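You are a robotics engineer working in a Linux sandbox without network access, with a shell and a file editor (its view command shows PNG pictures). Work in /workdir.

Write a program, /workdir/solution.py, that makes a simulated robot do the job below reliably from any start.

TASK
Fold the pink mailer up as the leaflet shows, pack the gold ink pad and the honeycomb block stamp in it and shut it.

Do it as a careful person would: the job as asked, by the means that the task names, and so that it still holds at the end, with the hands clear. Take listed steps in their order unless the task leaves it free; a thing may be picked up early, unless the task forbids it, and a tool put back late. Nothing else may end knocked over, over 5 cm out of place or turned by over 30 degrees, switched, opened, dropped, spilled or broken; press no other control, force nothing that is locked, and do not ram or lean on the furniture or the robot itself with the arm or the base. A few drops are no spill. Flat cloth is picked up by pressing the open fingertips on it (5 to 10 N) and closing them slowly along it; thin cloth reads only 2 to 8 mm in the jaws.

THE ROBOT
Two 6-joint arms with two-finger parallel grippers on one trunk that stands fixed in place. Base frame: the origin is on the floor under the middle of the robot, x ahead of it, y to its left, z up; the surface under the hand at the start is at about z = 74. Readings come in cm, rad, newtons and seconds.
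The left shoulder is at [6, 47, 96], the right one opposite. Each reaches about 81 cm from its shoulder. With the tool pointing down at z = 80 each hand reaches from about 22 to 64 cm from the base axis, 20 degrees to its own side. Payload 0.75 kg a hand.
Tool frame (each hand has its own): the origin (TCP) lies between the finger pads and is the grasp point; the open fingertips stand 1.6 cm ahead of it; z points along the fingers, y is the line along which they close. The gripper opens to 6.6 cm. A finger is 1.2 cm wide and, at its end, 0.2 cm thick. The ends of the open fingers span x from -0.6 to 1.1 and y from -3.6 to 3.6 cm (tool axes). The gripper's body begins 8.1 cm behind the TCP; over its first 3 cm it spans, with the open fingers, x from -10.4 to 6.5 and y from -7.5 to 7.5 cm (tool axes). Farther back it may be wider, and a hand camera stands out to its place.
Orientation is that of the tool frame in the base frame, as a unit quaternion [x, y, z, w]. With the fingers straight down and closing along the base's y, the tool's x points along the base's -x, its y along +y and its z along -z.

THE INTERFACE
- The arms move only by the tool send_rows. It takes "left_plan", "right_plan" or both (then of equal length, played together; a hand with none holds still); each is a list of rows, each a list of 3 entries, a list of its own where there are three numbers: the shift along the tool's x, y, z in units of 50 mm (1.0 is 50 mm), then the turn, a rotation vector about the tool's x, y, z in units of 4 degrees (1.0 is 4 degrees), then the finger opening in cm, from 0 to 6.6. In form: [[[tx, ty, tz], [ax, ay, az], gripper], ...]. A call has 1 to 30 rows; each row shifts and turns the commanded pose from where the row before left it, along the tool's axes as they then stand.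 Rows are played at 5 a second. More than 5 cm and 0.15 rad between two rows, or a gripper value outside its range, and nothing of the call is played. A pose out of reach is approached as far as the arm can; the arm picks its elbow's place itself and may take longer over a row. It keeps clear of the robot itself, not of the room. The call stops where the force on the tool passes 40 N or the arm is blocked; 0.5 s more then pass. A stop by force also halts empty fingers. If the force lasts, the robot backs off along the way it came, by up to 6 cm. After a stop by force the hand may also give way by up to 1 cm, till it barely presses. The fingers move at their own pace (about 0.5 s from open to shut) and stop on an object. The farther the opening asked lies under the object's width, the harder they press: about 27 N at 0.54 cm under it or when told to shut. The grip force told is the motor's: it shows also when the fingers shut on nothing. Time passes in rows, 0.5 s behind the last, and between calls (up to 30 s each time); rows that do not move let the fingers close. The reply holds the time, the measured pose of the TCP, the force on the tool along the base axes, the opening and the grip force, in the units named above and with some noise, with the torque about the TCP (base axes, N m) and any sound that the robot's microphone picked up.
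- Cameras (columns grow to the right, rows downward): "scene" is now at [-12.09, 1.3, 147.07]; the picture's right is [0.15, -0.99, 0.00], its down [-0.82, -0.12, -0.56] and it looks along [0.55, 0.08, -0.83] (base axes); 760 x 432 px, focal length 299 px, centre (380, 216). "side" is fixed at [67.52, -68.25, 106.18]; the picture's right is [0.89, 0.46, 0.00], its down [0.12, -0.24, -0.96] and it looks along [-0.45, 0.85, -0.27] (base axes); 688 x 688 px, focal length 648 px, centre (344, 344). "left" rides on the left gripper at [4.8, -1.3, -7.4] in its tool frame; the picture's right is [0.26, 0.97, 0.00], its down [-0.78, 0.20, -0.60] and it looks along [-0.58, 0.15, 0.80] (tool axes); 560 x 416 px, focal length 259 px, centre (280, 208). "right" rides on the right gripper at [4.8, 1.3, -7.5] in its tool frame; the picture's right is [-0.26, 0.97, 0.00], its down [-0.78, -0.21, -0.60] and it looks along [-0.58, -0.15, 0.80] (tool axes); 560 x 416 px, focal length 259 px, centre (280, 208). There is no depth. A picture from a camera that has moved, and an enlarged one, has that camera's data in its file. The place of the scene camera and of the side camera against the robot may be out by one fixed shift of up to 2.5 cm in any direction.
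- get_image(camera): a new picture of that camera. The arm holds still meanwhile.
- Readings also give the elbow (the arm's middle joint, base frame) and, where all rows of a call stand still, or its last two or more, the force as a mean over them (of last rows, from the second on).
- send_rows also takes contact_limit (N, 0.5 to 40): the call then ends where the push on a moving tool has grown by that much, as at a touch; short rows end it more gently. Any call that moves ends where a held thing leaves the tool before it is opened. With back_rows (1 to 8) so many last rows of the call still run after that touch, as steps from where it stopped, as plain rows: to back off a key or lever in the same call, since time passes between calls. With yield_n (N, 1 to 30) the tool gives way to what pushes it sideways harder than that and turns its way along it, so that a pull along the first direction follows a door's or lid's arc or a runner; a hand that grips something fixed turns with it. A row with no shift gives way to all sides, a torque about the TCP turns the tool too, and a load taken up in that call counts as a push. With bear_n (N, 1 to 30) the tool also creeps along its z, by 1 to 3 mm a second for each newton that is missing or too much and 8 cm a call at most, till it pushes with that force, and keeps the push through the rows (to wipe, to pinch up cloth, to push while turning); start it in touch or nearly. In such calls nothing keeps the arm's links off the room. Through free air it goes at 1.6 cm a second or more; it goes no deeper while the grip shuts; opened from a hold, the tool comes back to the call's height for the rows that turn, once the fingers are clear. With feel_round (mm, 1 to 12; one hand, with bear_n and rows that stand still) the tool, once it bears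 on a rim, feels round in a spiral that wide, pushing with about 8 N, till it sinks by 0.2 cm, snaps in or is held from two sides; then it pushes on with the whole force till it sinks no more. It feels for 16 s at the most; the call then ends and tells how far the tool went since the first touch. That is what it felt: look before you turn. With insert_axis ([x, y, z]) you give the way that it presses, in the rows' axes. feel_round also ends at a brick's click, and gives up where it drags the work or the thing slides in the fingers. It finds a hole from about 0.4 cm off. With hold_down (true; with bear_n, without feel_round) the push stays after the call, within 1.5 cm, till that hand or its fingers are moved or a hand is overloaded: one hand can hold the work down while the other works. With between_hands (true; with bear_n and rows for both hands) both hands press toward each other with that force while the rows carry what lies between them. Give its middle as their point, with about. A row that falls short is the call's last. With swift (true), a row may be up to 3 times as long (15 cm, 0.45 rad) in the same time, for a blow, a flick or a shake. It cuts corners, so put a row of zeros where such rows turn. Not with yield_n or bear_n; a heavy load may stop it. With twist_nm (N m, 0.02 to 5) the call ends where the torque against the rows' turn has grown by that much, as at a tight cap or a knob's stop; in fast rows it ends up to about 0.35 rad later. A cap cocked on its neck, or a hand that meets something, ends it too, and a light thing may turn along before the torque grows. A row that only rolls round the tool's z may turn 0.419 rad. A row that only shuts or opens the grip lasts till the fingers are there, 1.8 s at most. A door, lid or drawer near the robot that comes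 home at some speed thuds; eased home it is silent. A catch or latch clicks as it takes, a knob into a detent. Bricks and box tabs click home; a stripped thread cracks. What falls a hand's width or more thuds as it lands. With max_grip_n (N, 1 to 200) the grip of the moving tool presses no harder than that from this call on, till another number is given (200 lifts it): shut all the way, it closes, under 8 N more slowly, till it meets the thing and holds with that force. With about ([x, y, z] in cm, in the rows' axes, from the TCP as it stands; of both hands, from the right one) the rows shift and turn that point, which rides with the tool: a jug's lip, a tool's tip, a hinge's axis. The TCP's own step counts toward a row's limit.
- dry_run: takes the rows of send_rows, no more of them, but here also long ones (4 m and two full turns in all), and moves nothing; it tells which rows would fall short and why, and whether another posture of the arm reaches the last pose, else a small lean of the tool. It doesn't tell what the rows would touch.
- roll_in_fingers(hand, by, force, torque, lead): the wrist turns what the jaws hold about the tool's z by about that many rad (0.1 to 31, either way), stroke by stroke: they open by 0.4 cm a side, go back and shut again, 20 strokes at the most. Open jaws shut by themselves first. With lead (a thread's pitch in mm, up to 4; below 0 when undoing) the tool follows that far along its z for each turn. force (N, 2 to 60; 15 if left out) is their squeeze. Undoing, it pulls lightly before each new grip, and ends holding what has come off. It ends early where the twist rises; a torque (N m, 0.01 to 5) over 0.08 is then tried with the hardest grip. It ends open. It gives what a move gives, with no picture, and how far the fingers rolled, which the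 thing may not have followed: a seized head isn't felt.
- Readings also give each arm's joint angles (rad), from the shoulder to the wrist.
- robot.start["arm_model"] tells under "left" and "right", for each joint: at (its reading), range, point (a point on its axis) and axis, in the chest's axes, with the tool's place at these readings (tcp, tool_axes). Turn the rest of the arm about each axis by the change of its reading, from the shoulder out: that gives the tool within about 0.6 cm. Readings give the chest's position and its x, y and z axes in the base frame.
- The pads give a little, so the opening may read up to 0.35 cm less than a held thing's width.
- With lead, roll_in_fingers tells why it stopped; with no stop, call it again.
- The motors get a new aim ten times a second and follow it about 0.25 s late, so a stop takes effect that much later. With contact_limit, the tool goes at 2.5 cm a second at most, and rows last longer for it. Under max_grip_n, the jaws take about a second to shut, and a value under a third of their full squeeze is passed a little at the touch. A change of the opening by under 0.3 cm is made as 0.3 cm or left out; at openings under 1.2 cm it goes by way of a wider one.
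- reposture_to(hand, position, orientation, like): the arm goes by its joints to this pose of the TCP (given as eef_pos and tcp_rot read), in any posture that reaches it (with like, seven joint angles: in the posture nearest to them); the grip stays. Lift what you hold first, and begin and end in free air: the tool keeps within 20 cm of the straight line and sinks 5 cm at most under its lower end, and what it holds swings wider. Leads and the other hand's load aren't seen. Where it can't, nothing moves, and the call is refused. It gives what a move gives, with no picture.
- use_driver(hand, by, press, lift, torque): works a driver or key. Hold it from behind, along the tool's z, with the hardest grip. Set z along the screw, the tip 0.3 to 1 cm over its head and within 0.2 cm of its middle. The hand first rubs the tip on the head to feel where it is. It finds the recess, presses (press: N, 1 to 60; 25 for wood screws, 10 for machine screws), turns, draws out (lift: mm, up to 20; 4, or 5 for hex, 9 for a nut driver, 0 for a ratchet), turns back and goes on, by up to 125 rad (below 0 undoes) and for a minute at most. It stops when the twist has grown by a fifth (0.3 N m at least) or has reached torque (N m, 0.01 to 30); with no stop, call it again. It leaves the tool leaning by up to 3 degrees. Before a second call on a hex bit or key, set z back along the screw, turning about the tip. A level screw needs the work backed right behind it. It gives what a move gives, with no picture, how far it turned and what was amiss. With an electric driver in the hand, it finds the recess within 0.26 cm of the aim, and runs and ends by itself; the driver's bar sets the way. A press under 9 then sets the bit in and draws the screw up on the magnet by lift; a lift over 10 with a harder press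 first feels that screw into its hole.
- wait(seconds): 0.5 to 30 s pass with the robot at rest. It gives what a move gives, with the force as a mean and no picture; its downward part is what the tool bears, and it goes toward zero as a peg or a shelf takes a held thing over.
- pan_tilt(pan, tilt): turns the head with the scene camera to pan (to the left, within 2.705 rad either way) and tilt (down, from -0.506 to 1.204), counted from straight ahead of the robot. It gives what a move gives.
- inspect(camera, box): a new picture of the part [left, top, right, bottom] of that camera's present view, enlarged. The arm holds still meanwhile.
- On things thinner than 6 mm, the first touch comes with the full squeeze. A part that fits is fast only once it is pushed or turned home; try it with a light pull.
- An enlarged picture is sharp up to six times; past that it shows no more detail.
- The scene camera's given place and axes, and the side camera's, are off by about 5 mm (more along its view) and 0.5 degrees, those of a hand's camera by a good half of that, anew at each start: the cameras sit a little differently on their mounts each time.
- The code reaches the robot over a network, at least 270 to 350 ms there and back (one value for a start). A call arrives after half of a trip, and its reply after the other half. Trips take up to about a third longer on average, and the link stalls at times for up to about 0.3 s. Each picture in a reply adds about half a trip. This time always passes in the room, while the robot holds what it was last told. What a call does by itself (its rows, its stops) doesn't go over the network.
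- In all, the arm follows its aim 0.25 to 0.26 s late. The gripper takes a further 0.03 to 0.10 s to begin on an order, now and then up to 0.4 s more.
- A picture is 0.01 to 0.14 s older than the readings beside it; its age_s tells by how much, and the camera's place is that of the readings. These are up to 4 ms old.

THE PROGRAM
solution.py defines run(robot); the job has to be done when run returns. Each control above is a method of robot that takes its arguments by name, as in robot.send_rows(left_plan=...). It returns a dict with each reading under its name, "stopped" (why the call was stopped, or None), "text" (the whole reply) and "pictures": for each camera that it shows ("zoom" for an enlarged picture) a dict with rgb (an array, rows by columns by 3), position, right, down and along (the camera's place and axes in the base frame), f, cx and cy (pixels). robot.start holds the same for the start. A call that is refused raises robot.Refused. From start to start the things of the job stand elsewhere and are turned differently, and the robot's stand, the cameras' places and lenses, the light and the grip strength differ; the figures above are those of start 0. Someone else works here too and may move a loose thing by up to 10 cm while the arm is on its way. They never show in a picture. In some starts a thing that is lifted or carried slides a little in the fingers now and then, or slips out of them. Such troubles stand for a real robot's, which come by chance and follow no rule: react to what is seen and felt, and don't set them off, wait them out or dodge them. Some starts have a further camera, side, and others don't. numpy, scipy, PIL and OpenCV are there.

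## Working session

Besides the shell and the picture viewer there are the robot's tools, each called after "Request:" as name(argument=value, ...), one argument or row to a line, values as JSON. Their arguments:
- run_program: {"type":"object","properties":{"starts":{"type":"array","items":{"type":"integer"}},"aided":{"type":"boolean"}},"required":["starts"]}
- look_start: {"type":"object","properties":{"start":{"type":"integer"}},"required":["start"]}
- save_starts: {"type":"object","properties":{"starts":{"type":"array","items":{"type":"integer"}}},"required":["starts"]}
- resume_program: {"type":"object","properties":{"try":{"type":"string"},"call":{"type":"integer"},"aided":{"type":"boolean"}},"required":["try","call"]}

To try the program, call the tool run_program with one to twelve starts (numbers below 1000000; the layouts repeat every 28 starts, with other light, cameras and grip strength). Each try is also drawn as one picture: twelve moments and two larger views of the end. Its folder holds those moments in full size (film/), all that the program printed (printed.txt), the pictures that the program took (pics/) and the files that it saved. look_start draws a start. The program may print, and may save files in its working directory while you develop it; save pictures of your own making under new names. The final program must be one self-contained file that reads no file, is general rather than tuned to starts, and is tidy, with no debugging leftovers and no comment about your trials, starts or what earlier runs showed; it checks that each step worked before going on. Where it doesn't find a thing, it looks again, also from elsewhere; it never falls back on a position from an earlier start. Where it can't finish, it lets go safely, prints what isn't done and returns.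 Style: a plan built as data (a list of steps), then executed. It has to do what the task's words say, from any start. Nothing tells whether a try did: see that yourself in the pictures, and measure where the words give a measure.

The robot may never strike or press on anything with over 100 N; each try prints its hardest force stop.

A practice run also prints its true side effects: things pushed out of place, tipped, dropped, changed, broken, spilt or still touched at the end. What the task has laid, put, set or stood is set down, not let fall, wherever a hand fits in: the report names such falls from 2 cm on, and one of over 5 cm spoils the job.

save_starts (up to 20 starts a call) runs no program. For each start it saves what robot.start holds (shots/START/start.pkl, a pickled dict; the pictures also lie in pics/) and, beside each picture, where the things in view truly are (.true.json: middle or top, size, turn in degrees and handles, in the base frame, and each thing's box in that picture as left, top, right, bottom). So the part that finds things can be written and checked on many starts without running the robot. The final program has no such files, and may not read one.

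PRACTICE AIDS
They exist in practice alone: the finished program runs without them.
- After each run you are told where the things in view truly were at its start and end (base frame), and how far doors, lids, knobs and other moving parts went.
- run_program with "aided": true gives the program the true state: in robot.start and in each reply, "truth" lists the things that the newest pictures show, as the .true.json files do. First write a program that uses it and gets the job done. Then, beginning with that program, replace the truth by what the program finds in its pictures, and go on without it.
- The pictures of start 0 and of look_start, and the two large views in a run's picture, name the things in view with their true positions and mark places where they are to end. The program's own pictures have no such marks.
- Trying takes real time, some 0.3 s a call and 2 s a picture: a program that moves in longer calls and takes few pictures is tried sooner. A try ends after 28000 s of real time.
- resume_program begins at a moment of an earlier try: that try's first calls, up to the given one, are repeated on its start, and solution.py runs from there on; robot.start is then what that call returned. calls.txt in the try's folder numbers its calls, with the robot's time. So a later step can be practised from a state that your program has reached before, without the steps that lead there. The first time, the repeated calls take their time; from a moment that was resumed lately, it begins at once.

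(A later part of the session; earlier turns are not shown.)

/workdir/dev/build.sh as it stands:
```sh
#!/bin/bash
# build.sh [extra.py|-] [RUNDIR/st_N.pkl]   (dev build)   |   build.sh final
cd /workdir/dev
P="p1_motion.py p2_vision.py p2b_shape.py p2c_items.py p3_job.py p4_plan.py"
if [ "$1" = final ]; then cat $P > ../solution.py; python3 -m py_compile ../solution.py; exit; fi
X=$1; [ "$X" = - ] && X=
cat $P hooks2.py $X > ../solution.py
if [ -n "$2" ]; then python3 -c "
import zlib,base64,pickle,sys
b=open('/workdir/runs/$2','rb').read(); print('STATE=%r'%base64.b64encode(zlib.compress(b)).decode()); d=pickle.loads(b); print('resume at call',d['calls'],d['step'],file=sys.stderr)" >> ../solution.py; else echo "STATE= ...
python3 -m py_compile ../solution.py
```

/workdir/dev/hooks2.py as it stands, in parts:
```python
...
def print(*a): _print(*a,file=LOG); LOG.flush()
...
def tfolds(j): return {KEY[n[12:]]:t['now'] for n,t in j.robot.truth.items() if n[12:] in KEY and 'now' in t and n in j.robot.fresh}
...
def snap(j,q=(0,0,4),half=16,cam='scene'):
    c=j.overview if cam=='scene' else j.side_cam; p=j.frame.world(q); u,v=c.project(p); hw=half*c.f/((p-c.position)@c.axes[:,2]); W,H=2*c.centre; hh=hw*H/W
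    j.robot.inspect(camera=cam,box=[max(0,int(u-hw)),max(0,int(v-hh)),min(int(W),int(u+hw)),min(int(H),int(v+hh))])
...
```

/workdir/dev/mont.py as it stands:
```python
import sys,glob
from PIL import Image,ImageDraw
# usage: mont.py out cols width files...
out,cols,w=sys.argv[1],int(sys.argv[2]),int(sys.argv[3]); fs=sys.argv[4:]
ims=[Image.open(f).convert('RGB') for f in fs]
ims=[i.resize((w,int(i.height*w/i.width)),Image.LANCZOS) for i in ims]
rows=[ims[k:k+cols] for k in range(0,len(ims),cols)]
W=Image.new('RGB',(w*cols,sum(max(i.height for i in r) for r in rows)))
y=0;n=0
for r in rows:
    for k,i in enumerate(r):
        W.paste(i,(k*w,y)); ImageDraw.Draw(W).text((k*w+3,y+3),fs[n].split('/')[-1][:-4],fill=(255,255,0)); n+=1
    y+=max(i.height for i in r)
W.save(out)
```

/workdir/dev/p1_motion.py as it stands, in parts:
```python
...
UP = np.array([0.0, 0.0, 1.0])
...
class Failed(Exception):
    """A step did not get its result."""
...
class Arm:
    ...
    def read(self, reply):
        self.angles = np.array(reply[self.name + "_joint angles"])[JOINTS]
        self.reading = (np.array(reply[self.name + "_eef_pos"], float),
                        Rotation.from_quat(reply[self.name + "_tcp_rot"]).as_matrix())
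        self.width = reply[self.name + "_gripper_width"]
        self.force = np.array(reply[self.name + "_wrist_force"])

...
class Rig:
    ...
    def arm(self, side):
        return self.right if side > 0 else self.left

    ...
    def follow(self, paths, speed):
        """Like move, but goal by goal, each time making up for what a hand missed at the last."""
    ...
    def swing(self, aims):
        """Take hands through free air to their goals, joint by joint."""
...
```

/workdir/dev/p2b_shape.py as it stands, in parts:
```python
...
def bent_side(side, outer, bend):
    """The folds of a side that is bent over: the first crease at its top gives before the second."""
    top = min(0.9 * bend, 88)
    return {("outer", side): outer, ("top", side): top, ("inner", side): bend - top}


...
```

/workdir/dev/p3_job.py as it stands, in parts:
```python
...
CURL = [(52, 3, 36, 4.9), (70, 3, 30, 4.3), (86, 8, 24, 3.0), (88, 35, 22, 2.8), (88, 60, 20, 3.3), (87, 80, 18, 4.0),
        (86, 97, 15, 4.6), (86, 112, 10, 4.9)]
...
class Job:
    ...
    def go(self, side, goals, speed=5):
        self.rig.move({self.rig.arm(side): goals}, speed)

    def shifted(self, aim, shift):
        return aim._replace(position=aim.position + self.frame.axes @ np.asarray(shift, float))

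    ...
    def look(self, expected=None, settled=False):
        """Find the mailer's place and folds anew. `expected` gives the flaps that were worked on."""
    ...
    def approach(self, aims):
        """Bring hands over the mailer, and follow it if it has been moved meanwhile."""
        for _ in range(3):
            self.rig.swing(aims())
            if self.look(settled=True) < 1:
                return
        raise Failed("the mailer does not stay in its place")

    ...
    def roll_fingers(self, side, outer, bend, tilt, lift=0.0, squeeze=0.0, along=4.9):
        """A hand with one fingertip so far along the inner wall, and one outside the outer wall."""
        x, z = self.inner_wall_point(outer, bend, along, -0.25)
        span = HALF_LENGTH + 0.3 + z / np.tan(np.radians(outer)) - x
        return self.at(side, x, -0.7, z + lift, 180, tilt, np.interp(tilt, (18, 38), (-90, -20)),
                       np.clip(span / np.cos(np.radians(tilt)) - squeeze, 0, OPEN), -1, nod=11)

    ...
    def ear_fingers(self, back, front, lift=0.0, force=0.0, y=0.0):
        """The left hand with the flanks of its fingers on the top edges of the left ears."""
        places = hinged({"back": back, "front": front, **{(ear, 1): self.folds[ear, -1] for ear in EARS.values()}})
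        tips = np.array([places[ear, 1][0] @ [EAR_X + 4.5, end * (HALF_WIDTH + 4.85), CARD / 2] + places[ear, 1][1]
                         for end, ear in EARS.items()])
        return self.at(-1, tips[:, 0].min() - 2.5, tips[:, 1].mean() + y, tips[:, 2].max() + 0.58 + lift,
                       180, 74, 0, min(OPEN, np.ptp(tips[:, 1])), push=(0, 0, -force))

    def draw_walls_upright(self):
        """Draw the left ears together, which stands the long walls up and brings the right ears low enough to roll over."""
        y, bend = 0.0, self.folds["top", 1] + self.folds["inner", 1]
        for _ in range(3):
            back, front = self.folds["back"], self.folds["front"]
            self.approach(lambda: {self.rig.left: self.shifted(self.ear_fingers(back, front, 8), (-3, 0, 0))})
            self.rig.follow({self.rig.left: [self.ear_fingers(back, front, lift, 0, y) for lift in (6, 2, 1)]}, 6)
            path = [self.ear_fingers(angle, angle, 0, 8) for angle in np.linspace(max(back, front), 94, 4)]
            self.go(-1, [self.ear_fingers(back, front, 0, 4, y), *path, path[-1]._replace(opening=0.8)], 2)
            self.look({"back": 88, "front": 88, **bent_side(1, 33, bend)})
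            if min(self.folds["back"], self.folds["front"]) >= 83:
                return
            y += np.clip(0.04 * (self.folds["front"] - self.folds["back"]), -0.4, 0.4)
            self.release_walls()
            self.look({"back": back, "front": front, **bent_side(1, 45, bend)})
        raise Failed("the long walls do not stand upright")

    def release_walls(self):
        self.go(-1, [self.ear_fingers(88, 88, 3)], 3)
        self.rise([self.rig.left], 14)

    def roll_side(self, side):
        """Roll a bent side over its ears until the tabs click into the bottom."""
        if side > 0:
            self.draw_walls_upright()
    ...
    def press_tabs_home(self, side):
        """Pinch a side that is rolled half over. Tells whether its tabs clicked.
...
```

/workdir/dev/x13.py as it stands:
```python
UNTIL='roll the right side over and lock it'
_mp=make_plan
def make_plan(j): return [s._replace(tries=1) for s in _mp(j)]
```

```bash
cd /workdir/dev; ./s.sh 075_start4 504 675
```

```text
504 draw_walls_upright | Lbe=79 Rfe=80 F=86 B=92 Lfe=79 Rbe=88 | 39.3 1.2 74.1 -91 t0 l[-7.2 0.3 5.6] e[0.3 0.3 0.4] F[-5 -6 18] w0.67
LOOK 505 q0.42 [39.2 1.7 -90.1] err [0.2 0.1 0.1] B=92 F=85 Rout=30 Rtop=13 Rin=1
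509 experiment | Rout=36 Rtop=4 Rin=3 | 39.3 1.2 74.1 -91 t0 r[20.6 -1.7 3.9] e[-0.1 -0.1 0.3] F[4 -5 1] w1.89
511 experiment | Rfe=85 Rout=58 | 39.3 1.2 74.2 -91 t0 r[16.2 -2.6 9.5] e[0.1 -0.4 -0.1] F[1 -1 -5] w3.07
513 experiment | Rfe=87 Rout=73 Rtop=6 Rin=5 Rwing=-2 | 39.3 1.2 74.2 -91 t0 r[13.1 -1.7 10.5] e[0.1 -0.2 0.2] F[6 -5 1] w2.50
515 experiment | Rfe=89 Rout=86 Rtop=9 Rin=7 Rbe=89 Rwing=-5 | 39.3 1.2 74.1 -91 t0 r[10.3 -1.2 9.7] e[0.2 -0.2 0.1] F[8 -5 2] w1.86
517 experiment | Rout=90 Rtop=14 Rin=13 Rwing=-7 | 39.3 1.2 74.1 -91 t0 r[9.5 -1 9.2] e[0.3 0.1 0.4] F[8 -5 4] w3.01
519 experiment | Lbe=81 Rtop=33 Rin=17 Rwing=-5 | 39.3 1.2 74.2 -91 t0 r[9 -0.8 8.2] e[0.5 0.2 0.3] F[9 -6 4] w4.54
521 experiment | Rtop=55 Lfe=81 | 39.3 1.2 74.2 -91 t0 r[8.5 -0.4 7] e[0.5 0.3 0.2] F[9 -5 3] w5.86
523 experiment | Rtop=66 Rin=24 | 39.4 1.2 74.1 -91 t0 r[8 -0.4 6] e[0.3 0.3 0.5] F[9 -5 4] w6.59
525 experiment | Rin=37 | 39.4 1.2 74.1 -91 t0 r[7.8 -0.4 5.1] e[0.3 0.3 0.6] F[8 -4 5] w6.59
527 experiment | Rtop=74 Rin=53 | 39.4 1.2 74.1 -91 t0 r[7.4 -0.6 4] e[0 0.1 0.6] F[8 -4 4] w4.80
529 experiment | Rin=65 | 39.4 1.2 74.1 -91 t0 r[7.8 -0.6 3.6] e[0 0.1 0.6] F[7 -5 5] w3.78
![531] stopped in row 1 (right hand): the held thing left the tool; the commanded pose is now the measured one
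533 experiment | Rin=81 | 39.4 1.4 74.1 -91 t0 r[8 -0.6 3] e[0 0.1 0.4] F[0 0 6] w2.82
535 experiment | Rtop=75 Rin=92 | 39.4 1.5 74.2 -91 t0 r[8.3 -0.6 2.5] e[0.1 0.1 -0.3] F[-9 6 -3] w1.82
537 pinch | Rtop=68 Rin=112 | 39.5 1.6 74.1 -91 t0 r[8.6 -0.5 2.5] e[0.3 0.1 0.3] F[-3 2 5] w0.90
539 pinch | | 39.5 1.6 74.1 -91 t0 r[8.5 -0.5 2.5] e[-0.1 0.1 0.2] F[-8 7 0] w0.90
541 pinch | | 39.4 1.6 74.1 -91 t0 r[8.6 -0.6 2.5] e[0.1 0 0.3] F[6 -3 13] w0.83
543 pinch | | 39.4 1.6 74.1 -91 t0 r[8.7 -0.6 2.5] e[0.1 0 0.3] F[7 -4 11] w0.86
545 let_go | Rtop=65 Rin=100 | 39.5 1.6 74.2 -91 t0 r[8.5 -0.6 2.4] e[-0.1 0 0.2] F[8 -5 2] w3.04
547 leave_side_wall | Lout=3 Rout=85 Rtop=54 Rin=77 | 39.5 1.4 74.6 -91 t3 r[9 -1 12.5] e[0.1 -0.3 -0.5] F[0 -1 -4] w3.01
549 experiment | Lbe=78 Rin=76 Lfe=78 | 39.5 1.4 74.3 -91 t1 r[8.9 -0.5 7.1] e[0.1 0.1 0.1] F[-2 2 4] w0.00
551 experiment | Lout=1 Rtop=61 Rin=66 | 39.5 1.4 74.1 -91 t0 r[9 -0.6 6.7] e[0.2 0 0.3] F[0 -1 12] w0.00
553 experiment | Rtop=66 Rin=62 | 39.5 1.4 74.1 -91 t0 r[8.9 -0.5 6.7] e[0.1 0 0.3] F[2 0 17] w0.00
555 experiment | Rout=83 Rtop=70 Rin=55 | 39.5 1.4 74.1 -91 t0 r[9 -0.5 6.6] e[0.2 0.1 0.2] F[0 0 21] w0.00
557 experiment | Rtop=75 Rin=46 | 39.5 1.4 74.1 -91 t0 r[9 -0.5 6.7] e[0.1 0.1 0.3] F[4 -1 23] w0.00
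559 experiment | Rtop=81 Rin=34 | 39.5 1.4 74.1 -91 t0 r[9 -0.5 6.6] e[0.2 0.1 0.2] F[-2 2 30] w0.00
561 experiment | Rtop=62 Rin=60 | 39.5 1.4 74.2 -91 t0 r[9 -0.7 8.3] e[0.2 -0.1 -0.7] F[1 -1 -4] w0.00
```

```bash
cd /workdir/dev; sed -n 1,60p p2_vision.py | grep -n -A32 "^CARD"; cat > x15.py <<'E'
def experiment(j):
    j.draw_walls_upright()
    aim=j.rig.left.aim()
    for dy in (0.3,0.6): 
        j.go(-1,[j.shifted(aim,(0,dy,0))]*2,2)
        if tfolds(j).get('back',90)<89.3: break
    side=1
    outer, bend = j.folds["outer", side], j.folds["top", side] + j.folds["inner", side]
    first = j.roll_fingers(side, outer - 12, max(bend - 15, 3), 38, 0, -0.8)
    j.rig.swing({j.rig.arm(side): j.shifted(first, (4.5 * side, 0, 5))})
    j.go(side, [j.shifted(first, (3 * side, 0, 0)), first], 6)
    for stage, least, tilt, along in CURL:
        j.go(side, [j.roll_fingers(side, stage, max(bend, least), tilt, 0, -0.8, along)], 4)
    snap(j,(8,0,5),8)
    j.robot.get_image(camera='left')
    print(j.press_tabs_home(1))
E
./build.sh x15.py 072_start4/st_493.pkl
```

```text
6:CARD = 0.3
7-HALF_LENGTH, HALF_WIDTH, HEIGHT = 9.32, 5.9, 6.1      # between creases
8-EAR_X, EAR_END = 9.0, 14.4
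9-TOP_X, INNER_X, SIDE_END = 15.43, 16.11, 21.97
10-WING_X, WING_END = 8.2, 13.35
11-LID_Y, TUCK_Y, TUCK_END = 12.0, 23.46, 28.75
12-
13-
14-def mirrored(half):
15-    """A polygon from its right half."""
16-    return np.array(list(half) + [(-x, y) for x, y in half[::-1] if x], float)
17-
18-
19-FRONT_EDGE = [(0, -10.87), (0.54, -11.01), (0.94, -11.41), (1.08, -11.95), (EAR_X, -11.95)]
20-EAR_EDGE = [(EAR_X, 6.1), (14.1, 6.15), (EAR_END, 6.45), (EAR_END, 10.25), (12.0, 11.55), (EAR_X, 11.8)]
21-WING_EDGE = [(WING_X, 12.25), (9.35, 12.6), (10.75, 13.5), (12.15, 15.25), (WING_END, 17.3), (WING_END, 21.1),
22-             (WING_X, 22.9)]
23-TUCK_EDGE = [(7.75, TUCK_Y), (7.75, 27.0), (7.3, 28.2), (6.1, TUCK_END)]
24-SIDE_EDGE = [(15.42, 6.02), (15.42, 5.67), (16.1, 5.67), (SIDE_END, 5.38)]
25-OUTLINE = mirrored(FRONT_EDGE + [(x, -y) for x, y in EAR_EDGE[:0:-1]] + [(x, -y) for x, y in SIDE_EDGE]
26-                   + SIDE_EDGE[::-1] + EAR_EDGE[1:] + WING_EDGE + [(WING_X, TUCK_Y)] + TUCK_EDGE)
27-SLOTS = [np.array([(-0.22, -1.22), (-0.22, 1.22), (0.22, 1.22), (0.22, -1.22)]) + (x, y)
28-         for x in (-8.68, 8.68) for y in (-3.12, 3.12)]
29-
30-
31-def flap_table():
32-    """For each flap: its parent, a point of its crease, the crease's direction, and its outline when flat."""
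33-    def band(half, near, far):
34-        return [(-half, near), (half, near), (half, far), (-half, far)]
35-
36-    table = {"back": (None, (0, HALF_WIDTH), (1, 0), band(EAR_X, HALF_WIDTH, LID_Y)),
37-             "front": (None, (0, -HALF_WIDTH), (-1, 0), mirrored(FRONT_EDGE + [(EAR_X, -HALF_WIDTH)])),
38-             "lid": ("back", (0, LID_Y), (1, 0), band(WING_X, LID_Y, TUCK_Y)),resume at call 493 roll the right side over and lock it
```

Request:
resume_program(
  try="072_start4",
  call=493,
  aided=true,
)

```text
start 4: the program ran to its end; ended at 849 s after 62 calls; force stops 0; side effects: parcel right side is still touched; parcel right inner is still touched; parcel left front ear is still touched; parcel left back ear is still touched; picture: runs/076_start4/film.png
truly, at the start (base frame, cm): pink mailer middle [30.9, 6.7, 74.1], turned -73.0 degrees; gold ink pad middle [40.7, 38.8, 74.9], turned 117.0 degrees; pink mailer inside top [31.2, 6.8, 74.3], turned -73.0 degrees; honeycomb block stamp middle [40.3, -26.8, 74.9], turned -157.0 degrees; pink mailer left back ear middle [35.8, 20.4, 74.1], turned to 0.0 degrees (shut 90.0, open 0.0); pink mailer left lid wing middle [44.8, 22.0, 74.1], turned to 0.0 degrees (shut 90.0, open 0.0); pink mailer left inner wall middle [25.2, 25.0, 74.1], turned to 0.0 degrees (shut 90.0, open 0.0); pink mailer left wall top middle [26.2, 21.8, 74.1], turned to 0.0 degrees (shut 90.0, open 0.0); pink mailer left outer wall middle [27.2, 18.6, 74.1], turned to -0.0 degrees (shut 90.0, open 0.0); pink mailer right front ear middle [25.9, -7.0, 74.1], turned to -0.0 degrees (shut 90.0, open 0.0); pink mailer right outer wall middle [34.6, -5.1, 74.1], turned to -0.0 degrees (shut 90.0, open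 0.0); pink mailer right wall top middle [35.6, -8.3, 74.1], turned to 0.0 degrees (shut 90.0, open 0.0); pink mailer front wall middle [22.3, 4.1, 74.1], turned to 0.0 degrees (shut 90.0, open 0.0); pink mailer right inner wall middle [36.6, -11.5, 74.1], turned to 0.0 degrees (shut 90.0, open 0.0); pink mailer lid middle [47.8, 12.0, 74.1], turned to -0.0 degrees (shut 90.0, open 0.0); pink mailer back wall middle [39.4, 9.4, 74.1], turned to -0.0 degrees (shut 90.0, open 0.0)
truly, at the end (base frame, cm): pink mailer middle [39.7, 1.6, 74.1], turned -92.0 degrees; gold ink pad middle [40.7, 38.8, 74.9], turned 117.0 degrees; pink mailer inside top [40.1, 1.6, 74.3], turned -92.0 degrees; honeycomb block stamp middle [35.6, -37.1, 74.9], turned -106.0 degrees; pink mailer right outer wall middle [39.5, -7.7, 77.2], turned to 90.2 degrees (shut 90.0, open 0.0); pink mailer right inner wall middle [39.5, -7.1, 77.5], turned to 114.5 degrees (shut 90.0, open 0.0); pink mailer right front ear middle [35.9, -7.3, 77.3], turned to 89.7 degrees (shut 90.0, open 0.0); pink mailer left back ear middle [43.3, 11.0, 77.0], turned to 78.2 degrees (shut 90.0, open 0.0); pink mailer right wall top middle [39.5, -7.4, 80.4], turned to 65.4 degrees (shut 90.0, open 0.0); pink mailer right back ear middle [42.7, -7.5, 77.0], turned to 89.7 degrees (shut 90.0, open 0.0); pink mailer left front ear middle [36.4, 11.4, 77.3], turned to 74.9 degrees (shut 90.0, open 0.0); pink mailer left outer wall middle [40.1, 14.0, 74.2], turned to 0.5 degrees (shut 90.0, open 0.0); pink mailer left lid wing middle [45.7, 11.9, 86.1], turned to 0.1 degrees (shut 90.0, open 0.0); pink mailer left wall top middle [40.2, 17.4, 74.2], turned to -0.0 degrees (shut 90.0, open 0.0); pink mailer front wall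 middle [33.6, 1.8, 77.2], turned to 85.4 degrees (shut 90.0, open 0.0); pink mailer back wall middle [45.6, 1.4, 77.2], turned to 91.4 degrees (shut 90.0, open 0.0)
truly, parts that move: pink mailer left back ear turns from 90 (shut) to 0 (open) degrees: 0 at the start, 0 to 82.9 on the way, 78.2 at the end; pink mailer left lid wing turns from 90 (shut) to 0 (open) degrees: 0 at the start, 0 to 0.1 on the way, 0.1 at the end; pink mailer left inner wall turns from 90 (shut) to 0 (open) degrees: 0 at the start, 0 to 0 on the way, -0 at the end; pink mailer left wall top turns from 90 (shut) to 0 (open) degrees: 0 at the start, 0 to 0 on the way, -0 at the end; pink mailer left outer wall turns from 90 (shut) to 0 (open) degrees: -0 at the start, -0 to 1.1 on the way, 0.5 at the end; pink mailer right front ear turns from 90 (shut) to 0 (open) degrees: -0 at the start, -0 to 90 on the way, 89.7 at the end; pink mailer right outer wall turns from 90 (shut) to 0 (open) degrees: -0 at the start, -0 to 90.4 on the way, 90.2 at the end; pink mailer right wall top turns from 90 (shut) to 0 (open) degrees: 0 at the start, 0 to 68.3 on the way, 65.4 at the end
ALL DONE | repeated: []
```

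```bash
cd /workdir/dev; ./s.sh 076_start4 504 675; ls ../runs/076_start4/pics
```

```text
504 draw_walls_upright | Lbe=79 Rfe=81 F=87 B=92 Lfe=79 Rbe=88 | 39.3 1.2 74.1 -91 t0 l[-7.2 0.3 5.6] e[0.4 0.3 0.4] F[-2 -3 15] w0.70
LOOK 505 q0.45 [39.2 1.6 -90.1] err [0.2 0.1 0.1] B=92 F=87 Rout=30 Rtop=15 Rin=1
507 experiment | | 39.3 1.2 74.1 -91 t0 l[-7.2 0.1 5.6] e[0.4 0 0.3] F[-2 -6 17] w0.70
509 experiment | | 39.3 1.2 74.1 -91 t0 l[-7.2 0.2 5.6] e[0.4 -0.2 0.4] F[-4 -8 18] w0.64
513 experiment | Rout=36 Rtop=4 Rin=3 | 39.4 1.2 74.1 -91 t0 r[20.6 -1.9 3.8] e[-0.1 -0.3 0.2] F[3 -4 2] w1.89
515 experiment | Rfe=85 Rout=59 | 39.4 1.2 74.2 -91 t0 r[16.1 -2.6 9.6] e[0.1 -0.4 -0] F[1 0 -4] w3.39
517 experiment | Rfe=87 Rout=74 Rtop=6 Rin=5 Rwing=-2 | 39.4 1.2 74.1 -91 t0 r[13.1 -1.8 10.6] e[0.3 -0.2 0.2] F[6 -4 2] w2.66
519 experiment | Rfe=89 Rout=85 Rtop=9 Rin=7 Rwing=-5 | 39.4 1.2 74.1 -91 t0 r[10.4 -1.3 9.7] e[0.3 -0.2 0.1] F[7 -5 1] w1.95
521 experiment | Rout=89 Rtop=14 Rin=13 Rbe=90 Rwing=-7 | 39.4 1.2 74.1 -91 t0 r[9.7 -1 9.2] e[0.4 0 0.4] F[9 -5 4] w3.01
523 experiment | Rtop=35 Rin=17 Rwing=-5 | 39.5 1.1 74.2 -91 t0 r[8.9 -0.7 8.2] e[0.5 0.3 0.3] F[10 -6 3] w4.61
525 experiment | Lbe=80 Rtop=53 Lfe=78 | 39.5 1.2 74.2 -91 t0 r[8.5 -0.3 7.1] e[0.5 0.3 0.4] F[9 -5 3] w5.92
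527 experiment | Rtop=66 Rin=23 Lfe=76 | 39.5 1.2 74.1 -91 t0 r[8.1 -0.3 6] e[0.5 0.4 0.5] F[9 -5 5] w6.56
529 experiment | Rin=38 | 39.5 1.2 74.1 -91 t0 r[7.8 -0.4 5.1] e[0.2 0.3 0.6] F[8 -4 5] w6.59
![533] stopped in row 5 (right hand): the held thing left the tool; the commanded pose is now the measured one
![535] stopped in row 1 (right hand): the held thing left the tool; the commanded pose is now the measured one
537 press_tabs_home | Rtop=68 F=85 Rin=99 | 39.7 1.5 74.2 -91 t0 r[8.3 -0.5 2.8] e[0.1 0.2 0.1] F[1 2 0] w1.86
539 pinch | Rtop=65 Rin=115 Lfe=78 | 39.8 1.7 74.1 -91 t0 r[8.5 -0.5 2.8] e[0.2 0.1 0.2] F[-6 4 1] w0.83
541 pinch | Rtop=61 Rin=119 | 39.8 1.7 74.1 -91 t0 r[8.4 -0.5 2.8] e[0 0.1 0.2] F[-8 5 0] w0.90
543 pinch | | 39.8 1.7 74.1 -92 t0 r[8.5 -0.6 2.8] e[0.1 0 0.3] F[6 -2 10] w0.80
545 pinch | Rtop=62 Rin=117 | 39.8 1.7 74.1 -92 t0 r[8.6 -0.6 2.7] e[0.1 0 0.2] F[7 -5 12] w0.86
547 pinch | | 39.8 1.7 74.1 -92 t0 r[8.6 -0.6 2.7] e[0.1 0 0.3] F[9 -5 13] w1.02
549 pinch | Rtop=64 Rin=116 Lfe=76 | 39.7 1.6 74.1 -92 t0 r[8.6 -0.9 1.5] e[0 -0.3 -0.6] F[-14 10 12] w0.90
551 pinch | Lbe=78 Rtop=66 Rin=114 | 39.7 1.6 74.1 -92 t0 r[8.7 -1 0.4] e[0.1 -0.4 -0.5] F[-2 -1 22] w0.90
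553 pinch | | 39.7 1.6 74.1 -92 t0 r[8.7 -1 0.4] e[0 -0.4 -0.4] F[-1 0 23] w0.90
555 pinch | | 39.7 1.6 74.1 -92 t0 r[8.6 -1 0.4] e[-0.1 -0.4 -0.4] F[-9 6 2] w0.83
False

545_zoom.json
545_zoom.png
548_zoom.json
548_zoom.png
557_zoom.json
557_zoom.png
583_zoom.json
583_zoom.png
584_left.json
584_left.png
```

```bash
cd /workdir/dev; python3 mont.py m1.png 2 760 ../runs/076_start4/pics/583_zoom.png ../runs/076_start4/pics/584_left.png
```

```text
(no output)
```

View /workdir/dev/m1.png

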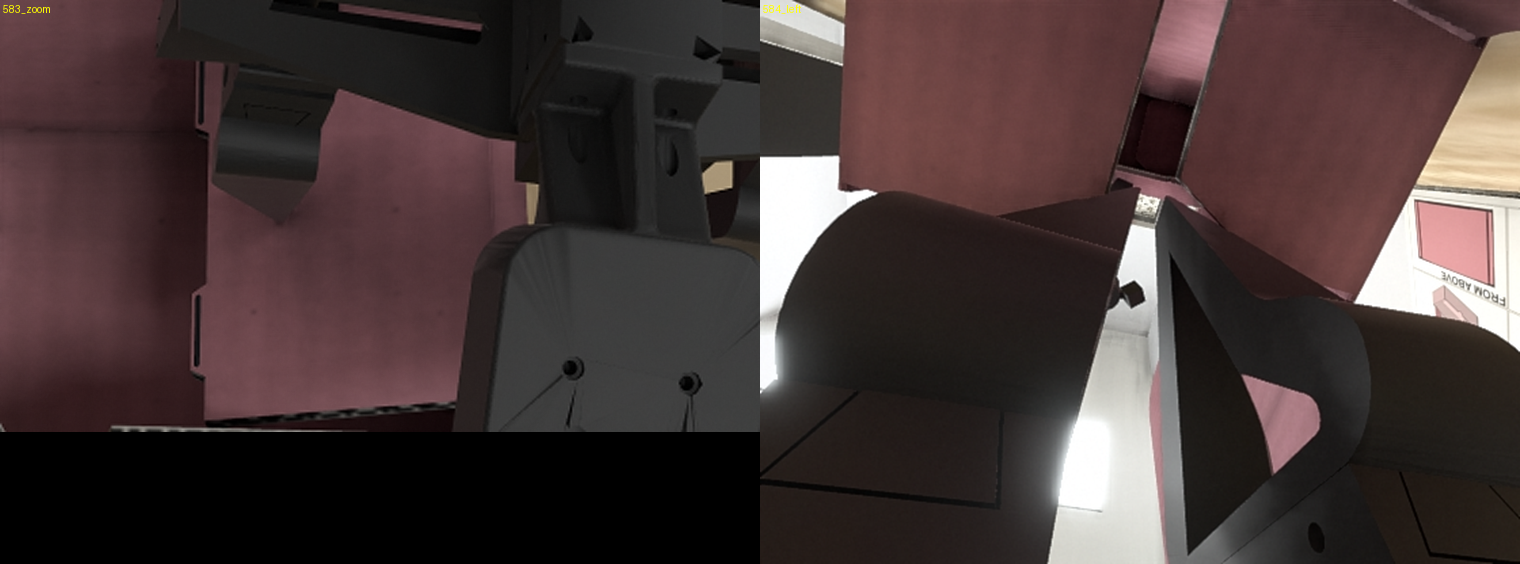

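```bash
cd /workdir/runs; for r in 06[4-9]* 07*; do grep -E "draw_walls_upright" $r/dev.txt 2>/dev/null | awk -v r=$r '{n++; if(n%4==3||n%4==0) print r,$0}' | sed -E 's/draw_walls_upright//; s/\|[^|]* t[0-9]+ /| /; s/ +/ /g; s/[LR][bf]e=[0-9]+//g' | cut -c1-150; done
```

```text
064_start3 551 | | l[-5.2 0.6 8.1] e[0.1 0. 0.5] F[-3 -3 5] w6.58
064_start3 553 |   B=82 F=82   | l[-5.7 0.3 5.9] e[-0.4 0.2 -0.4] F[-4 -5 13] w0.00
064_start3 568 | | l[-5.8 0.5 8.1] e[ 0. -0. 0.4] F[-3 -5 3] w6.60
064_start3 570 |  B=79 F=80  | l[-5.9 0.2 5.9] e[-0.3 0.1 -0.4] F[-6 -6 14] w0.00
064_start3 585 | | l[-6. 0.7 7.8] e[ 0.1 -0. 0.3] F[-2 -3 4] w6.60
064_start3 587 |  B=87 F=81  | l[-6.1 0. 5.9] e[-0.1 -0. -0.4] F[-4 -5 12] w0.82
065_start3 568 | | l[-7.5 0.7 8.4] e[ 0. -0.1 0.4] F[-2 -4 3] w6.60
065_start3 570 |   B=90 F=83  | l[-7.2 0.5 5.8] e[0.2 0.4 0.6] F[-4 -4 18] w0.72
066_start3 568 | | l[-7.3 0.8 8.5] e[ 0.2 -0. 0.5] F[ 0 -2 3] w6.60
066_start3 570 |   B=89 F=84   | l[-7.2 0.4 5.8] e[0.3 0.3 0.5] F[-5 -6 17] w0.74
069_start3 530 | | l[-7.3 0.8 8.1] e[0.2 0.1 0.2] F[-1 -4 3] w6.60
069_start3 532 |   B=91 F=84  | l[-6.9 0.4 5.8] e[0.4 0.3 0.6] F[-4 -7 19] w0.70
069_start3 577 | | l[-7.1 0.1 6.9] e[-0. 0.2 0.1] F[-3 -4 5] w3.65
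069_start3 579 |  Lout=3 B=91 F=90  | l[-6.9 0.8 5.8] e[0.2 0.6 0.5] F[-3 -4 17] w0.67
072_start2 521 | | l[-7.1 0.7 8.1] e[ 0.3 -0.3 0.2] F[-2 -5 5] w6.61
072_start2 523 |  B=90   F=88  | l[-7. 0.3 5.7] e[0.2 0.2 0.4] F[-5 -6 17] w0.56
072_start4 502 | | l[-7.5 0.9 8.1] e[0.1 0.2 0.1] F[-3 -5 4] w6.59
072_start4 504 |   F=85 B=92   | l[-7.3 0.4 5.7] e[0.3 0.4 0.4] F[-3 -5 17] w0.83
072_start4 581 |  | l[-7.5 0.5 8. ] e[ 0.1 -0.1 0.2] F[-2 -5 4] w6.59
072_start4 583 |  F=83 lid=-1 B=92   | l[-7.3 0.4 5.7] e[0.3 0.3 0.4] F[-3 -4 18] w0.83
072_start4 684 | | l[-8.5 0.5 7.9] e[0.1 0.2 0.1] F[-3 -4 5] w6.59
072_start4 686 | B=92  | l[-8.4 0.4 5.4] e[0.1 0.4 0.1] F[-2 -2 14] w0.90
072_start4 701 | | l[-8.6 -0.2 7.8] e[ 0.2 -0. 0.1] F[-2 -4 4] w6.56
072_start4 703 | F=76 | l[-9.1 0.3 4.2] e[-0.5 0.3 -1.1] F[-1 -1 2] w0.83
072_start4 718 | | l[-8.9 0.9 7.8] e[-0.2 0.1 0.1] F[-3 -4 5] w6.59
072_start4 720 |  F=76 B=92   | l[-8.6 0.6 5.5] e[0.1 0.6 0.2] F[-2 -1 15] w0.90
072_start5 530 | | l[-7.5 0.8 8.3] e[0.1 0.4 0.4] F[-4 -3 4] w6.59
072_start5 532 |  B=90 lid=-1  F=84   | l[-7.3 0.5 5.7] e[0.3 0.4 0.5] F[-4 -5 18] w0.59
073_start4 502 | | l[-7.5 1. 8.1] e[0.1 0.3 0.1] F[-2 -4 4] w6.59
073_start4 504 |   F=86 B=92   | l[-7.2 0.3 5.6] e[0.3 0.3 0.3] F[-5 -6 17] w0.70
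074_start4 502 | | l[-7.5 0.9 8.2] e[0.1 0.3 0.2] F[-2 -4 4] w6.59
074_start4 504 |   F=86 B=92   | l[-7.2 0.3 5.7] e[0.4 0.3 0.4] F[-3 -3 17] w0.80
075_start4 502 | | l[-7.4 0.9 8.2] e[0.1 0.3 0.2] F[-2 -4 4] w6.59
075_start4 504 |   F=86 B=92   | l[-7.2 0.3 5.6] e[0.3 0.3 0.4] F[-5 -6 18] w0.67
076_start4 502 | | l[-7.4 0.8 8.2] e[0.2 0.1 0.2] F[-2 -4 4] w6.59
076_start4 504 |   F=87 B=92   | l[-7.2 0.3 5.6] e[0.4 0.3 0.4] F[-2 -3 15] w0.70
```

```bash
cd /workdir/dev; cat > x15.py <<'E'
def experiment(j):
    def show(t):
        T=tfolds(j); print('  ! %s B=%.1f F=%.1f'%(t,T.get('back',-1),T.get('front',-1)))
    back, front = j.folds["back"], j.folds["front"]
    for y0,y1 in ((0,-0.6),(-0.4,-0.6),(0,0)):
        j.approach(lambda: {j.rig.left: j.shifted(j.ear_fingers(back, front, 8), (-3, 0, 0))})
        j.rig.follow({j.rig.left: [j.ear_fingers(back, front, lift, 0, y0) for lift in (6, 2, 1)]}, 6)
        path = [j.ear_fingers(angle, angle, 0, 8, y1) for angle in np.linspace(max(back, front), 94, 4)]
        j.go(-1, [j.ear_fingers(back, front, 0, 4, y0), *path],2); show('94')
        end=path[-1]._replace(opening=0.8)
        j.go(-1,[end],2); show('shut')
        j.go(-1,[j.shifted(end,(0,-0.6,0))]*2,2); show('shift')
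        j.go(-1,[j.shifted(end,(0,-0.6,0))._replace(opening=1.3)]*2,2); show('open')
        j.go(-1,[j.shifted(end,(0,-0.6,0))._replace(opening=1.3,push=-3*UP)]*2,2); show('light')
        j.release_walls()
        j.look({"back": back, "front": front, **bent_side(1,45,0)})
        back, front = j.folds["back"], j.folds["front"]
E
./build.sh x15.py 072_start4/st_493.pkl
```

```text
resume at call 493 roll the right side over and lock it
```

Request:
resume_program(
  try="072_start4",
  call=493,
  aided=true,
)

```text
start 4: the program ran to its end; ended at 856 s after 72 calls; force stops 0; side effects: none; picture: runs/077_start4/film.png
truly, at the start (base frame, cm): pink mailer middle [30.9, 6.7, 74.1], turned -73.0 degrees; gold ink pad middle [40.7, 38.8, 74.9], turned 117.0 degrees; pink mailer inside top [31.2, 6.8, 74.3], turned -73.0 degrees; honeycomb block stamp middle [40.3, -26.8, 74.9], turned -157.0 degrees; pink mailer left back ear middle [35.8, 20.4, 74.1], turned to 0.0 degrees (shut 90.0, open 0.0); pink mailer left lid wing middle [44.8, 22.0, 74.1], turned to 0.0 degrees (shut 90.0, open 0.0); pink mailer left inner wall middle [25.2, 25.0, 74.1], turned to 0.0 degrees (shut 90.0, open 0.0); pink mailer left wall top middle [26.2, 21.8, 74.1], turned to 0.0 degrees (shut 90.0, open 0.0); pink mailer left outer wall middle [27.2, 18.6, 74.1], turned to -0.0 degrees (shut 90.0, open 0.0); pink mailer right front ear middle [25.9, -7.0, 74.1], turned to -0.0 degrees (shut 90.0, open 0.0); pink mailer right outer wall middle [34.6, -5.1, 74.1], turned to -0.0 degrees (shut 90.0, open 0.0); pink mailer right wall top middle [35.6, -8.3, 74.1], turned to 0.0 degrees (shut 90.0, open 0.0); pink mailer front wall middle [22.3, 4.1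, 74.1], turned to 0.0 degrees (shut 90.0, open 0.0); pink mailer right inner wall middle [36.6, -11.5, 74.1], turned to 0.0 degrees (shut 90.0, open 0.0); pink mailer lid middle [47.8, 12.0, 74.1], turned to -0.0 degrees (shut 90.0, open 0.0); pink mailer back wall middle [39.4, 9.4, 74.1], turned to -0.0 degrees (shut 90.0, open 0.0)
truly, at the end (base frame, cm): pink mailer middle [39.1, -0.1, 74.1], turned -84.0 degrees; gold ink pad middle [40.7, 38.8, 74.9], turned 117.0 degrees; pink mailer inside top [39.5, 0.0, 74.3], turned -84.0 degrees; honeycomb block stamp middle [35.6, -37.1, 74.9], turned -106.0 degrees; pink mailer left lid wing middle [48.7, 11.4, 85.1], turned to 0.1 degrees (shut 90.0, open 0.0); pink mailer left back ear middle [43.0, 10.6, 77.7], turned to 61.2 degrees (shut 90.0, open 0.0); pink mailer left front ear middle [33.1, 9.7, 77.7], turned to 59.1 degrees (shut 90.0, open 0.0); pink mailer left outer wall middle [37.8, 12.3, 74.2], turned to 0.5 degrees (shut 90.0, open 0.0); pink mailer left wall top middle [37.5, 15.7, 74.2], turned to 0.1 degrees (shut 90.0, open 0.0); pink mailer left inner wall middle [37.2, 19.0, 74.2], turned to 0.0 degrees (shut 90.0, open 0.0); pink mailer lid middle [49.7, 1.0, 85.0], turned to -0.4 degrees (shut 90.0, open 0.0); pink mailer back wall middle [46.2, 0.7, 77.0], turned to 66.6 degrees (shut 90.0, open 0.0); pink mailer front wall middle [32.0, -0.8, 76.9], turned to 66.7 degrees (shut 90.0, open 0.0); pink mailer tuck flap middle [53.1, 1.3, 92.7], turned to -0.0 degrees (shut 90.0, open 0.0); pink mailer right front ear middle [35.4, -10.0, 77.8], turned to 77.4 degrees (shut 90.0, open 0.0); pink mailer right back ear middle [44.8, -9.4, 77.8], turned to 71.5 degrees (shut 90.0, open 0.0)
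truly, parts that move: pink mailer left back ear turns from 90 (shut) to 0 (open) degrees: 0 at the start, 0 to 75.9 on the way, 61.2 at the end; pink mailer left lid wing turns from 90 (shut) to 0 (open) degrees: 0 at the start, 0 to 0.1 on the way, 0.1 at the end; pink mailer left inner wall turns from 90 (shut) to 0 (open) degrees: 0 at the start, 0 to 0 on the way, 0 at the end; pink mailer left wall top turns from 90 (shut) to 0 (open) degrees: 0 at the start, 0 to 0.1 on the way, 0.1 at the end; pink mailer left outer wall turns from 90 (shut) to 0 (open) degrees: -0 at the start, -0 to 3.5 on the way, 0.5 at the end; pink mailer right front ear turns from 90 (shut) to 0 (open) degrees: -0 at the start, -0 to 86.4 on the way, 77.4 at the end; pink mailer right outer wall turns from 90 (shut) to 0 (open) degrees: -0 at the start, -0 to 45.8 on the way, 45.8 at the end; pink mailer right wall top turns from 90 (shut) to 0 (open) degrees: 0 at the start, 0 to 4.2 on the way, 4.2 at the end
ALL DONE | repeated: []
```

```bash
cd /workdir/dev; grep -vE "^ tied" ../runs/077_start4/dev.txt | sed -E 's/experiment//; s/\|[^|]* t[0-9]+ /| /; s/ +/ /g; s/R[bf]e=[0-9]+//g' | cut -c1-150 | grep -B1 -E "!|LOOK " | grep -v "^--" | paste -sd' ' | sed 's/ ! / !/g; s/\(B=[0-9.]* F=[0-9]*\.[0-9]\)/\1\n/g'
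```

```text
 504 |  F=88 B=87  | l[-7.4 0.2 6. ] e[0.1 0.8 0.8] F[-6 -3 19] w2.24  !94 B=87.2 F=88.2
  506 |  F=91 B=92  | l[-7.4 0.1 5.5] e[0.1 0.7 0.2] F[-1 0 15] w0.67  !shut B=91.7 F=90.9
  508 | Lout=2 | l[-7.8 -0.1 5.5] e[-0.3 1.1 0.2] F[3 8 6] w0.70  !shift B=91.8 F=91.0
  510 |  F=88 B=89  | l[-7.8 -0.1 5.6] e[-0.3 1.1 0.4] F[ 0 6 10] w1.18  !open B=89.0 F=88.5
  512 | Lbe=72 Lfe=74 | l[-7.8 -0.2 5.7] e[-0.3 1. 0.4] F[0 6 3] w1.25  !light B=88.8 F=88.1
  514 release_walls | Lbe=70 Lout=1  F=76 B=67 Lfe=70  | l[-7.5 0.1 8.5] e[ 0. 0.1 -0.2] F[ 0 0 -4] w3.46  LOOK 517 q0.22 [ 38.2 1.8 -90.8] err [-0.3 0.3 -1.3] B=62 F=79 Rout=42 Rtop=0 Rin=0   528 | Lbe=72 F=87 B=87 Lfe=72  | l[-7.8 0.2 6. ] e[-0. 0.8 0.7] F[-8 -6 21] w2.37  !94 B=86.9 F=86.9
  530 | Lbe=75 F=89 B=91 Lfe=74  | l[-7.8 0.2 5.4] e[0. 0.8 0.1] F[-3 -1 13] w0.67  !shut B=91.4 F=89.0
  532 | Lbe=72 Lout=4 Lfe=72 | l[-8.1 0. 5.4] e[-0.3 1.1 0.2] F[1 8 7] w0.74  !shift B=91.5 F=89.0
  534 | F=86 B=89  | l[-8.1 -0.1 5.6] e[-0.3 1.1 0.3] F[-1 3 10] w1.22  !open B=88.7 F=86.5
  536 | Lbe=70 Lout=1 Lfe=69 | l[-7.9 -0.6 5.7] e[-0.1 0.6 0.4] F[0 3 5] w1.34  !light B=88.3 F=86.2
  538 release_walls | Lbe=68 F=76 B=67 Lfe=65  | l[-7.8 0.2 8.3] e[-0. 0.1 -0.4] F[ 1 -1 -5] w3.62  LOOK 541 q0.32 [ 37.7 1.4 -89.5] err [-0. 0.2 -0.6] B=64 F=78 Rout=27 Rtop=0 Rin=0   552 | Lbe=69 F=84 B=89 | l[-7.9 0.3 6. ] e[0.2 0.3 0.7] F[-7 -8 23] w2.56  !94 B=88.8 F=83.9
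  554 | Lbe=71 F=76 B=92 Lfe=67  | l[-7.9 0.4 5.5] e[0.2 0.4 0.3] F[-3 -3 14] w0.70  !shut B=92.4 F=75.7
  556 | | l[-8.3 -0.2 5.1] e[-0.2 0.4 -0.2] F[2 6 4] w0.74  !shift B=92.1 F=75.5
  558 | Lbe=66 F=73 Lfe=61 | l[-8.4 -0.3 5. ] e[-0.2 0.3 -0.2] F[1 5 5] w1.28  !open B=92.1 F=72.9
  560 | B=90 | l[-8.2 -0.4 5.3] e[-0.1 0.2 0. ] F[1 2 2] w1.34  !light B=90.2 F=72.2
  562 release_walls | Lbe=61 F=67 B=67 Lfe=59 | l[-8.2 -0.2 8.3] e[-0.1 -0.2 -0.4] F[ 1 3 -7] w3.78  LOOK 565 q0.34 [ 38.6 0.5 -84.5] err [-0.1 0.2 -0.8] B=63 F=69 Rout=20 Rtop=0 Rin=0 
```

```bash
cd /workdir/dev; python3 - <<'E'
s=open('p3_job.py').read()
a=s.index('    def draw_walls_upright'); b=s.index('    def release_walls')
s=s[:a]+'''    def draw_walls_upright(self):
        """Draw the left ears together, which stands the long walls up and brings the right ears low enough to roll over.

        The walls must not lean inward either, or the side's top would land on them."""
        y, bend = -0.6, self.folds["top", 1] + self.folds["inner", 1]
        for _ in range(3):
            back, front = self.folds["back"], self.folds["front"]
            self.approach(lambda: {self.rig.left: self.shifted(self.ear_fingers(back, front, 8), (-3, 0, 0))})
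            self.rig.follow({self.rig.left: [self.ear_fingers(back, front, lift) for lift in (6, 2, 1)]}, 6)
            path = [self.ear_fingers(angle, angle, 0, 8, y) for angle in np.linspace(max(back, front), 94, 4)]
            self.go(-1, [self.ear_fingers(back, front, 0, 4), *path], 2)
            for opening in (1.5, 2.0, 2.5):
                self.go(-1, [path[-1]._replace(opening=opening)], 2)
                self.look({"back": 88, "front": 88, **bent_side(1, 33, bend)})
                if self.folds["back"] < 90:
                    break
            if min(self.folds["back"], self.folds["front"]) >= 82:
                return
            y += np.clip(0.08 * (self.folds["front"] - self.folds["back"]), -0.5, 0.5)
            self.release_walls()
            self.look({"back": back, "front": front, **bent_side(1, 45, bend)})
        raise Failed("the long walls do not stand upright")

'''+s[b:]
open('p3_job.py','w').write(s)
E
./build.sh x13.py 072_start4/st_493.pkl
```

```text
resume at call 493 roll the right side over and lock it
```

Request:
resume_program(
  try="072_start4",
  call=493,
  aided=true,
)

```text
start 4: the program ran to its end; ended at 840 s after 43 calls; force stops 0; side effects: none; picture: runs/078_start4/film.png
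truly, at the start (base frame, cm): pink mailer middle [30.9, 6.7, 74.1], turned -73.0 degrees; gold ink pad middle [40.7, 38.8, 74.9], turned 117.0 degrees; pink mailer inside top [31.2, 6.8, 74.3], turned -73.0 degrees; honeycomb block stamp middle [40.3, -26.8, 74.9], turned -157.0 degrees; pink mailer left back ear middle [35.8, 20.4, 74.1], turned to 0.0 degrees (shut 90.0, open 0.0); pink mailer left lid wing middle [44.8, 22.0, 74.1], turned to 0.0 degrees (shut 90.0, open 0.0); pink mailer left inner wall middle [25.2, 25.0, 74.1], turned to 0.0 degrees (shut 90.0, open 0.0); pink mailer left wall top middle [26.2, 21.8, 74.1], turned to 0.0 degrees (shut 90.0, open 0.0); pink mailer left outer wall middle [27.2, 18.6, 74.1], turned to -0.0 degrees (shut 90.0, open 0.0); pink mailer right front ear middle [25.9, -7.0, 74.1], turned to -0.0 degrees (shut 90.0, open 0.0); pink mailer right outer wall middle [34.6, -5.1, 74.1], turned to -0.0 degrees (shut 90.0, open 0.0); pink mailer right wall top middle [35.6, -8.3, 74.1], turned to 0.0 degrees (shut 90.0, open 0.0); pink mailer front wall middle [22.3, 4.1, 74.1], turned to 0.0 degrees (shut 90.0, open 0.0); pink mailer right inner wall middle [36.6, -11.5, 74.1], turned to 0.0 degrees (shut 90.0, open 0.0); pink mailer lid middle [47.8, 12.0, 74.1], turned to -0.0 degrees (shut 90.0, open 0.0); pink mailer back wall middle [39.4, 9.4, 74.1], turned to -0.0 degrees (shut 90.0, open 0.0)
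truly, at the end (base frame, cm): pink mailer middle [39.1, 0.7, 74.1], turned -91.0 degrees; gold ink pad middle [40.7, 38.8, 74.9], turned 117.0 degrees; pink mailer inside top [39.5, 0.7, 74.3], turned -91.0 degrees; honeycomb block stamp middle [35.6, -37.1, 74.9], turned -106.0 degrees; pink mailer left inner wall middle [39.4, 19.8, 74.2], turned to -0.0 degrees (shut 90.0, open 0.0); pink mailer left wall top middle [39.3, 16.5, 74.2], turned to -0.0 degrees (shut 90.0, open 0.0); pink mailer left lid wing middle [45.7, 11.1, 86.1], turned to 0.1 degrees (shut 90.0, open 0.0); pink mailer left front ear middle [35.5, 11.0, 77.2], turned to 63.3 degrees (shut 90.0, open 0.0); pink mailer right lid wing middle [45.4, -9.8, 86.1], turned to -0.3 degrees (shut 90.0, open 0.0); pink mailer left outer wall middle [39.3, 13.1, 74.2], turned to 0.3 degrees (shut 90.0, open 0.0); pink mailer right wall top middle [38.9, -8.3, 80.3], turned to 81.9 degrees (shut 90.0, open 0.0); pink mailer left back ear middle [43.0, 10.9, 77.2], turned to 60.8 degrees (shut 90.0, open 0.0); pink mailer right front ear middle [35.5, -8.2, 77.2], turned to 89.5 degrees (shut 90.0, open 0.0); pink mailer right outer wall middle [38.9, -8.6, 77.2], turned to 89.6 degrees (shut 90.0, open 0.0); pink mailer right inner wall middle [38.9, -7.9, 77.3], turned to 97.3 degrees (shut 90.0, open 0.0); pink mailer right back ear middle [42.3, -8.3, 77.2], turned to 89.5 degrees (shut 90.0, open 0.0)
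truly, parts that move: pink mailer left back ear turns from 90 (shut) to 0 (open) degrees: 0 at the start, 0 to 76.7 on the way, 60.8 at the end; pink mailer left lid wing turns from 90 (shut) to 0 (open) degrees: 0 at the start, 0 to 0.1 on the way, 0.1 at the end; pink mailer left inner wall turns from 90 (shut) to 0 (open) degrees: 0 at the start, 0 to 0 on the way, -0 at the end; pink mailer left wall top turns from 90 (shut) to 0 (open) degrees: 0 at the start, 0 to 0 on the way, -0 at the end; pink mailer left outer wall turns from 90 (shut) to 0 (open) degrees: -0 at the start, -0 to 0.5 on the way, 0.3 at the end; pink mailer right front ear turns from 90 (shut) to 0 (open) degrees: -0 at the start, -0 to 90 on the way, 89.5 at the end; pink mailer right outer wall turns from 90 (shut) to 0 (open) degrees: -0 at the start, -0 to 90.4 on the way, 89.6 at the end; pink mailer right wall top turns from 90 (shut) to 0 (open) degrees: 0 at the start, 0 to 99.2 on the way, 81.9 at the end
ALL DONE | repeated: []
```

```bash
cd /workdir/dev; ./s.sh 078_start4 504 675
```

```text
504 draw_walls_upright | Rfe=80 F=87 B=87 Rbe=79 | 39.3 1.2 74.1 -91 t0 l[-7.5 0.2 6.1] e[0 0.8 0.8] F[-7 -5 21] w2.24
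506 draw_walls_upright | F=89 B=90 Lfe=78 Rbe=83 | 39.3 1.2 74.2 -91 t0 l[-7.5 0.1 5.8] e[0.1 0.7 0.5] F[-3 -3 17] w1.41
LOOK 507 q0.41 [39 1.7 -90.7] err [0 0.1 -0.5] B=88 F=90 Rout=30 Rtop=0 Rin=0
511 curl_side | Rfe=82 Rout=28 Rtop=4 Rin=3 | 39.3 1.2 74.1 -91 t0 r[20.6 -1.8 3.9] e[0 -0.2 0.3] F[3 -5 2] w1.89
513 curl_side | Rfe=90 Rout=90 Rtop=91 Rin=13 Rbe=90 | 39.3 1.2 74.1 -91 t0 r[7.8 -0.5 4.9] e[0.3 0.2 0.4] F[7 -3 3] w6.59
515 press_tabs_home | Lbe=77 Rtop=99 Rin=59 | 39.3 1.2 74.1 -91 t0 r[8.4 -0.4 3.4] e[0.2 0.3 0.6] F[-3 2 6] w2.02
517 pinch | Rtop=78 Rin=92 | 39.3 1.3 74.1 -91 t0 r[8.8 -0.3 3.5] e[0.4 0.3 0.3] F[-3 4 0] w1.38
519 pinch | Rin=101 | 39.3 1.2 74.1 -91 t0 r[8.9 -0.4 3.4] e[0.2 0.2 0.1] F[-7 5 -1] w0.93
![521] heard: click, click
521 pinch | Lbe=75 Rtop=81 Rin=100 | 39.2 1.1 74.1 -92 t0 r[9.1 -0.6 3.3] e[0.2 0 0.2] F[6 -2 10] w0.83
523 pinch | | 39.2 1.1 74.1 -92 t0 r[9.2 -0.6 3.3] e[0.1 0 -0] F[-12 8 2] w0.83
525 let_go | Rin=98 | 39.2 1.1 74.2 -92 t0 r[9.6 -0.8 3.2] e[0.4 -0.2 -0.1] F[-1 1 -2] w3.04
527 leave_side_wall | | 39.2 1.1 74.2 -92 t0 r[9 -1.2 12.5] e[0 -0.5 -0.5] F[1 -1 -4] w3.04
529 release_walls | Lbe=61 Lfe=63 | 39.1 0.7 74.1 -91 t0 l[-7.7 0 8.1] e[-0.3 0 -0.6] F[2 2 -6] w3.39
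LOOK 536 q0.50 [38.9 1.2 -90.5] err [0.1 0.1 -0.1] Rout=90 Rtop=81 Rin=99 B=87 F=87
```

```bash
cd /workdir/dev; ./build.sh -
```

```text
(no output)
```

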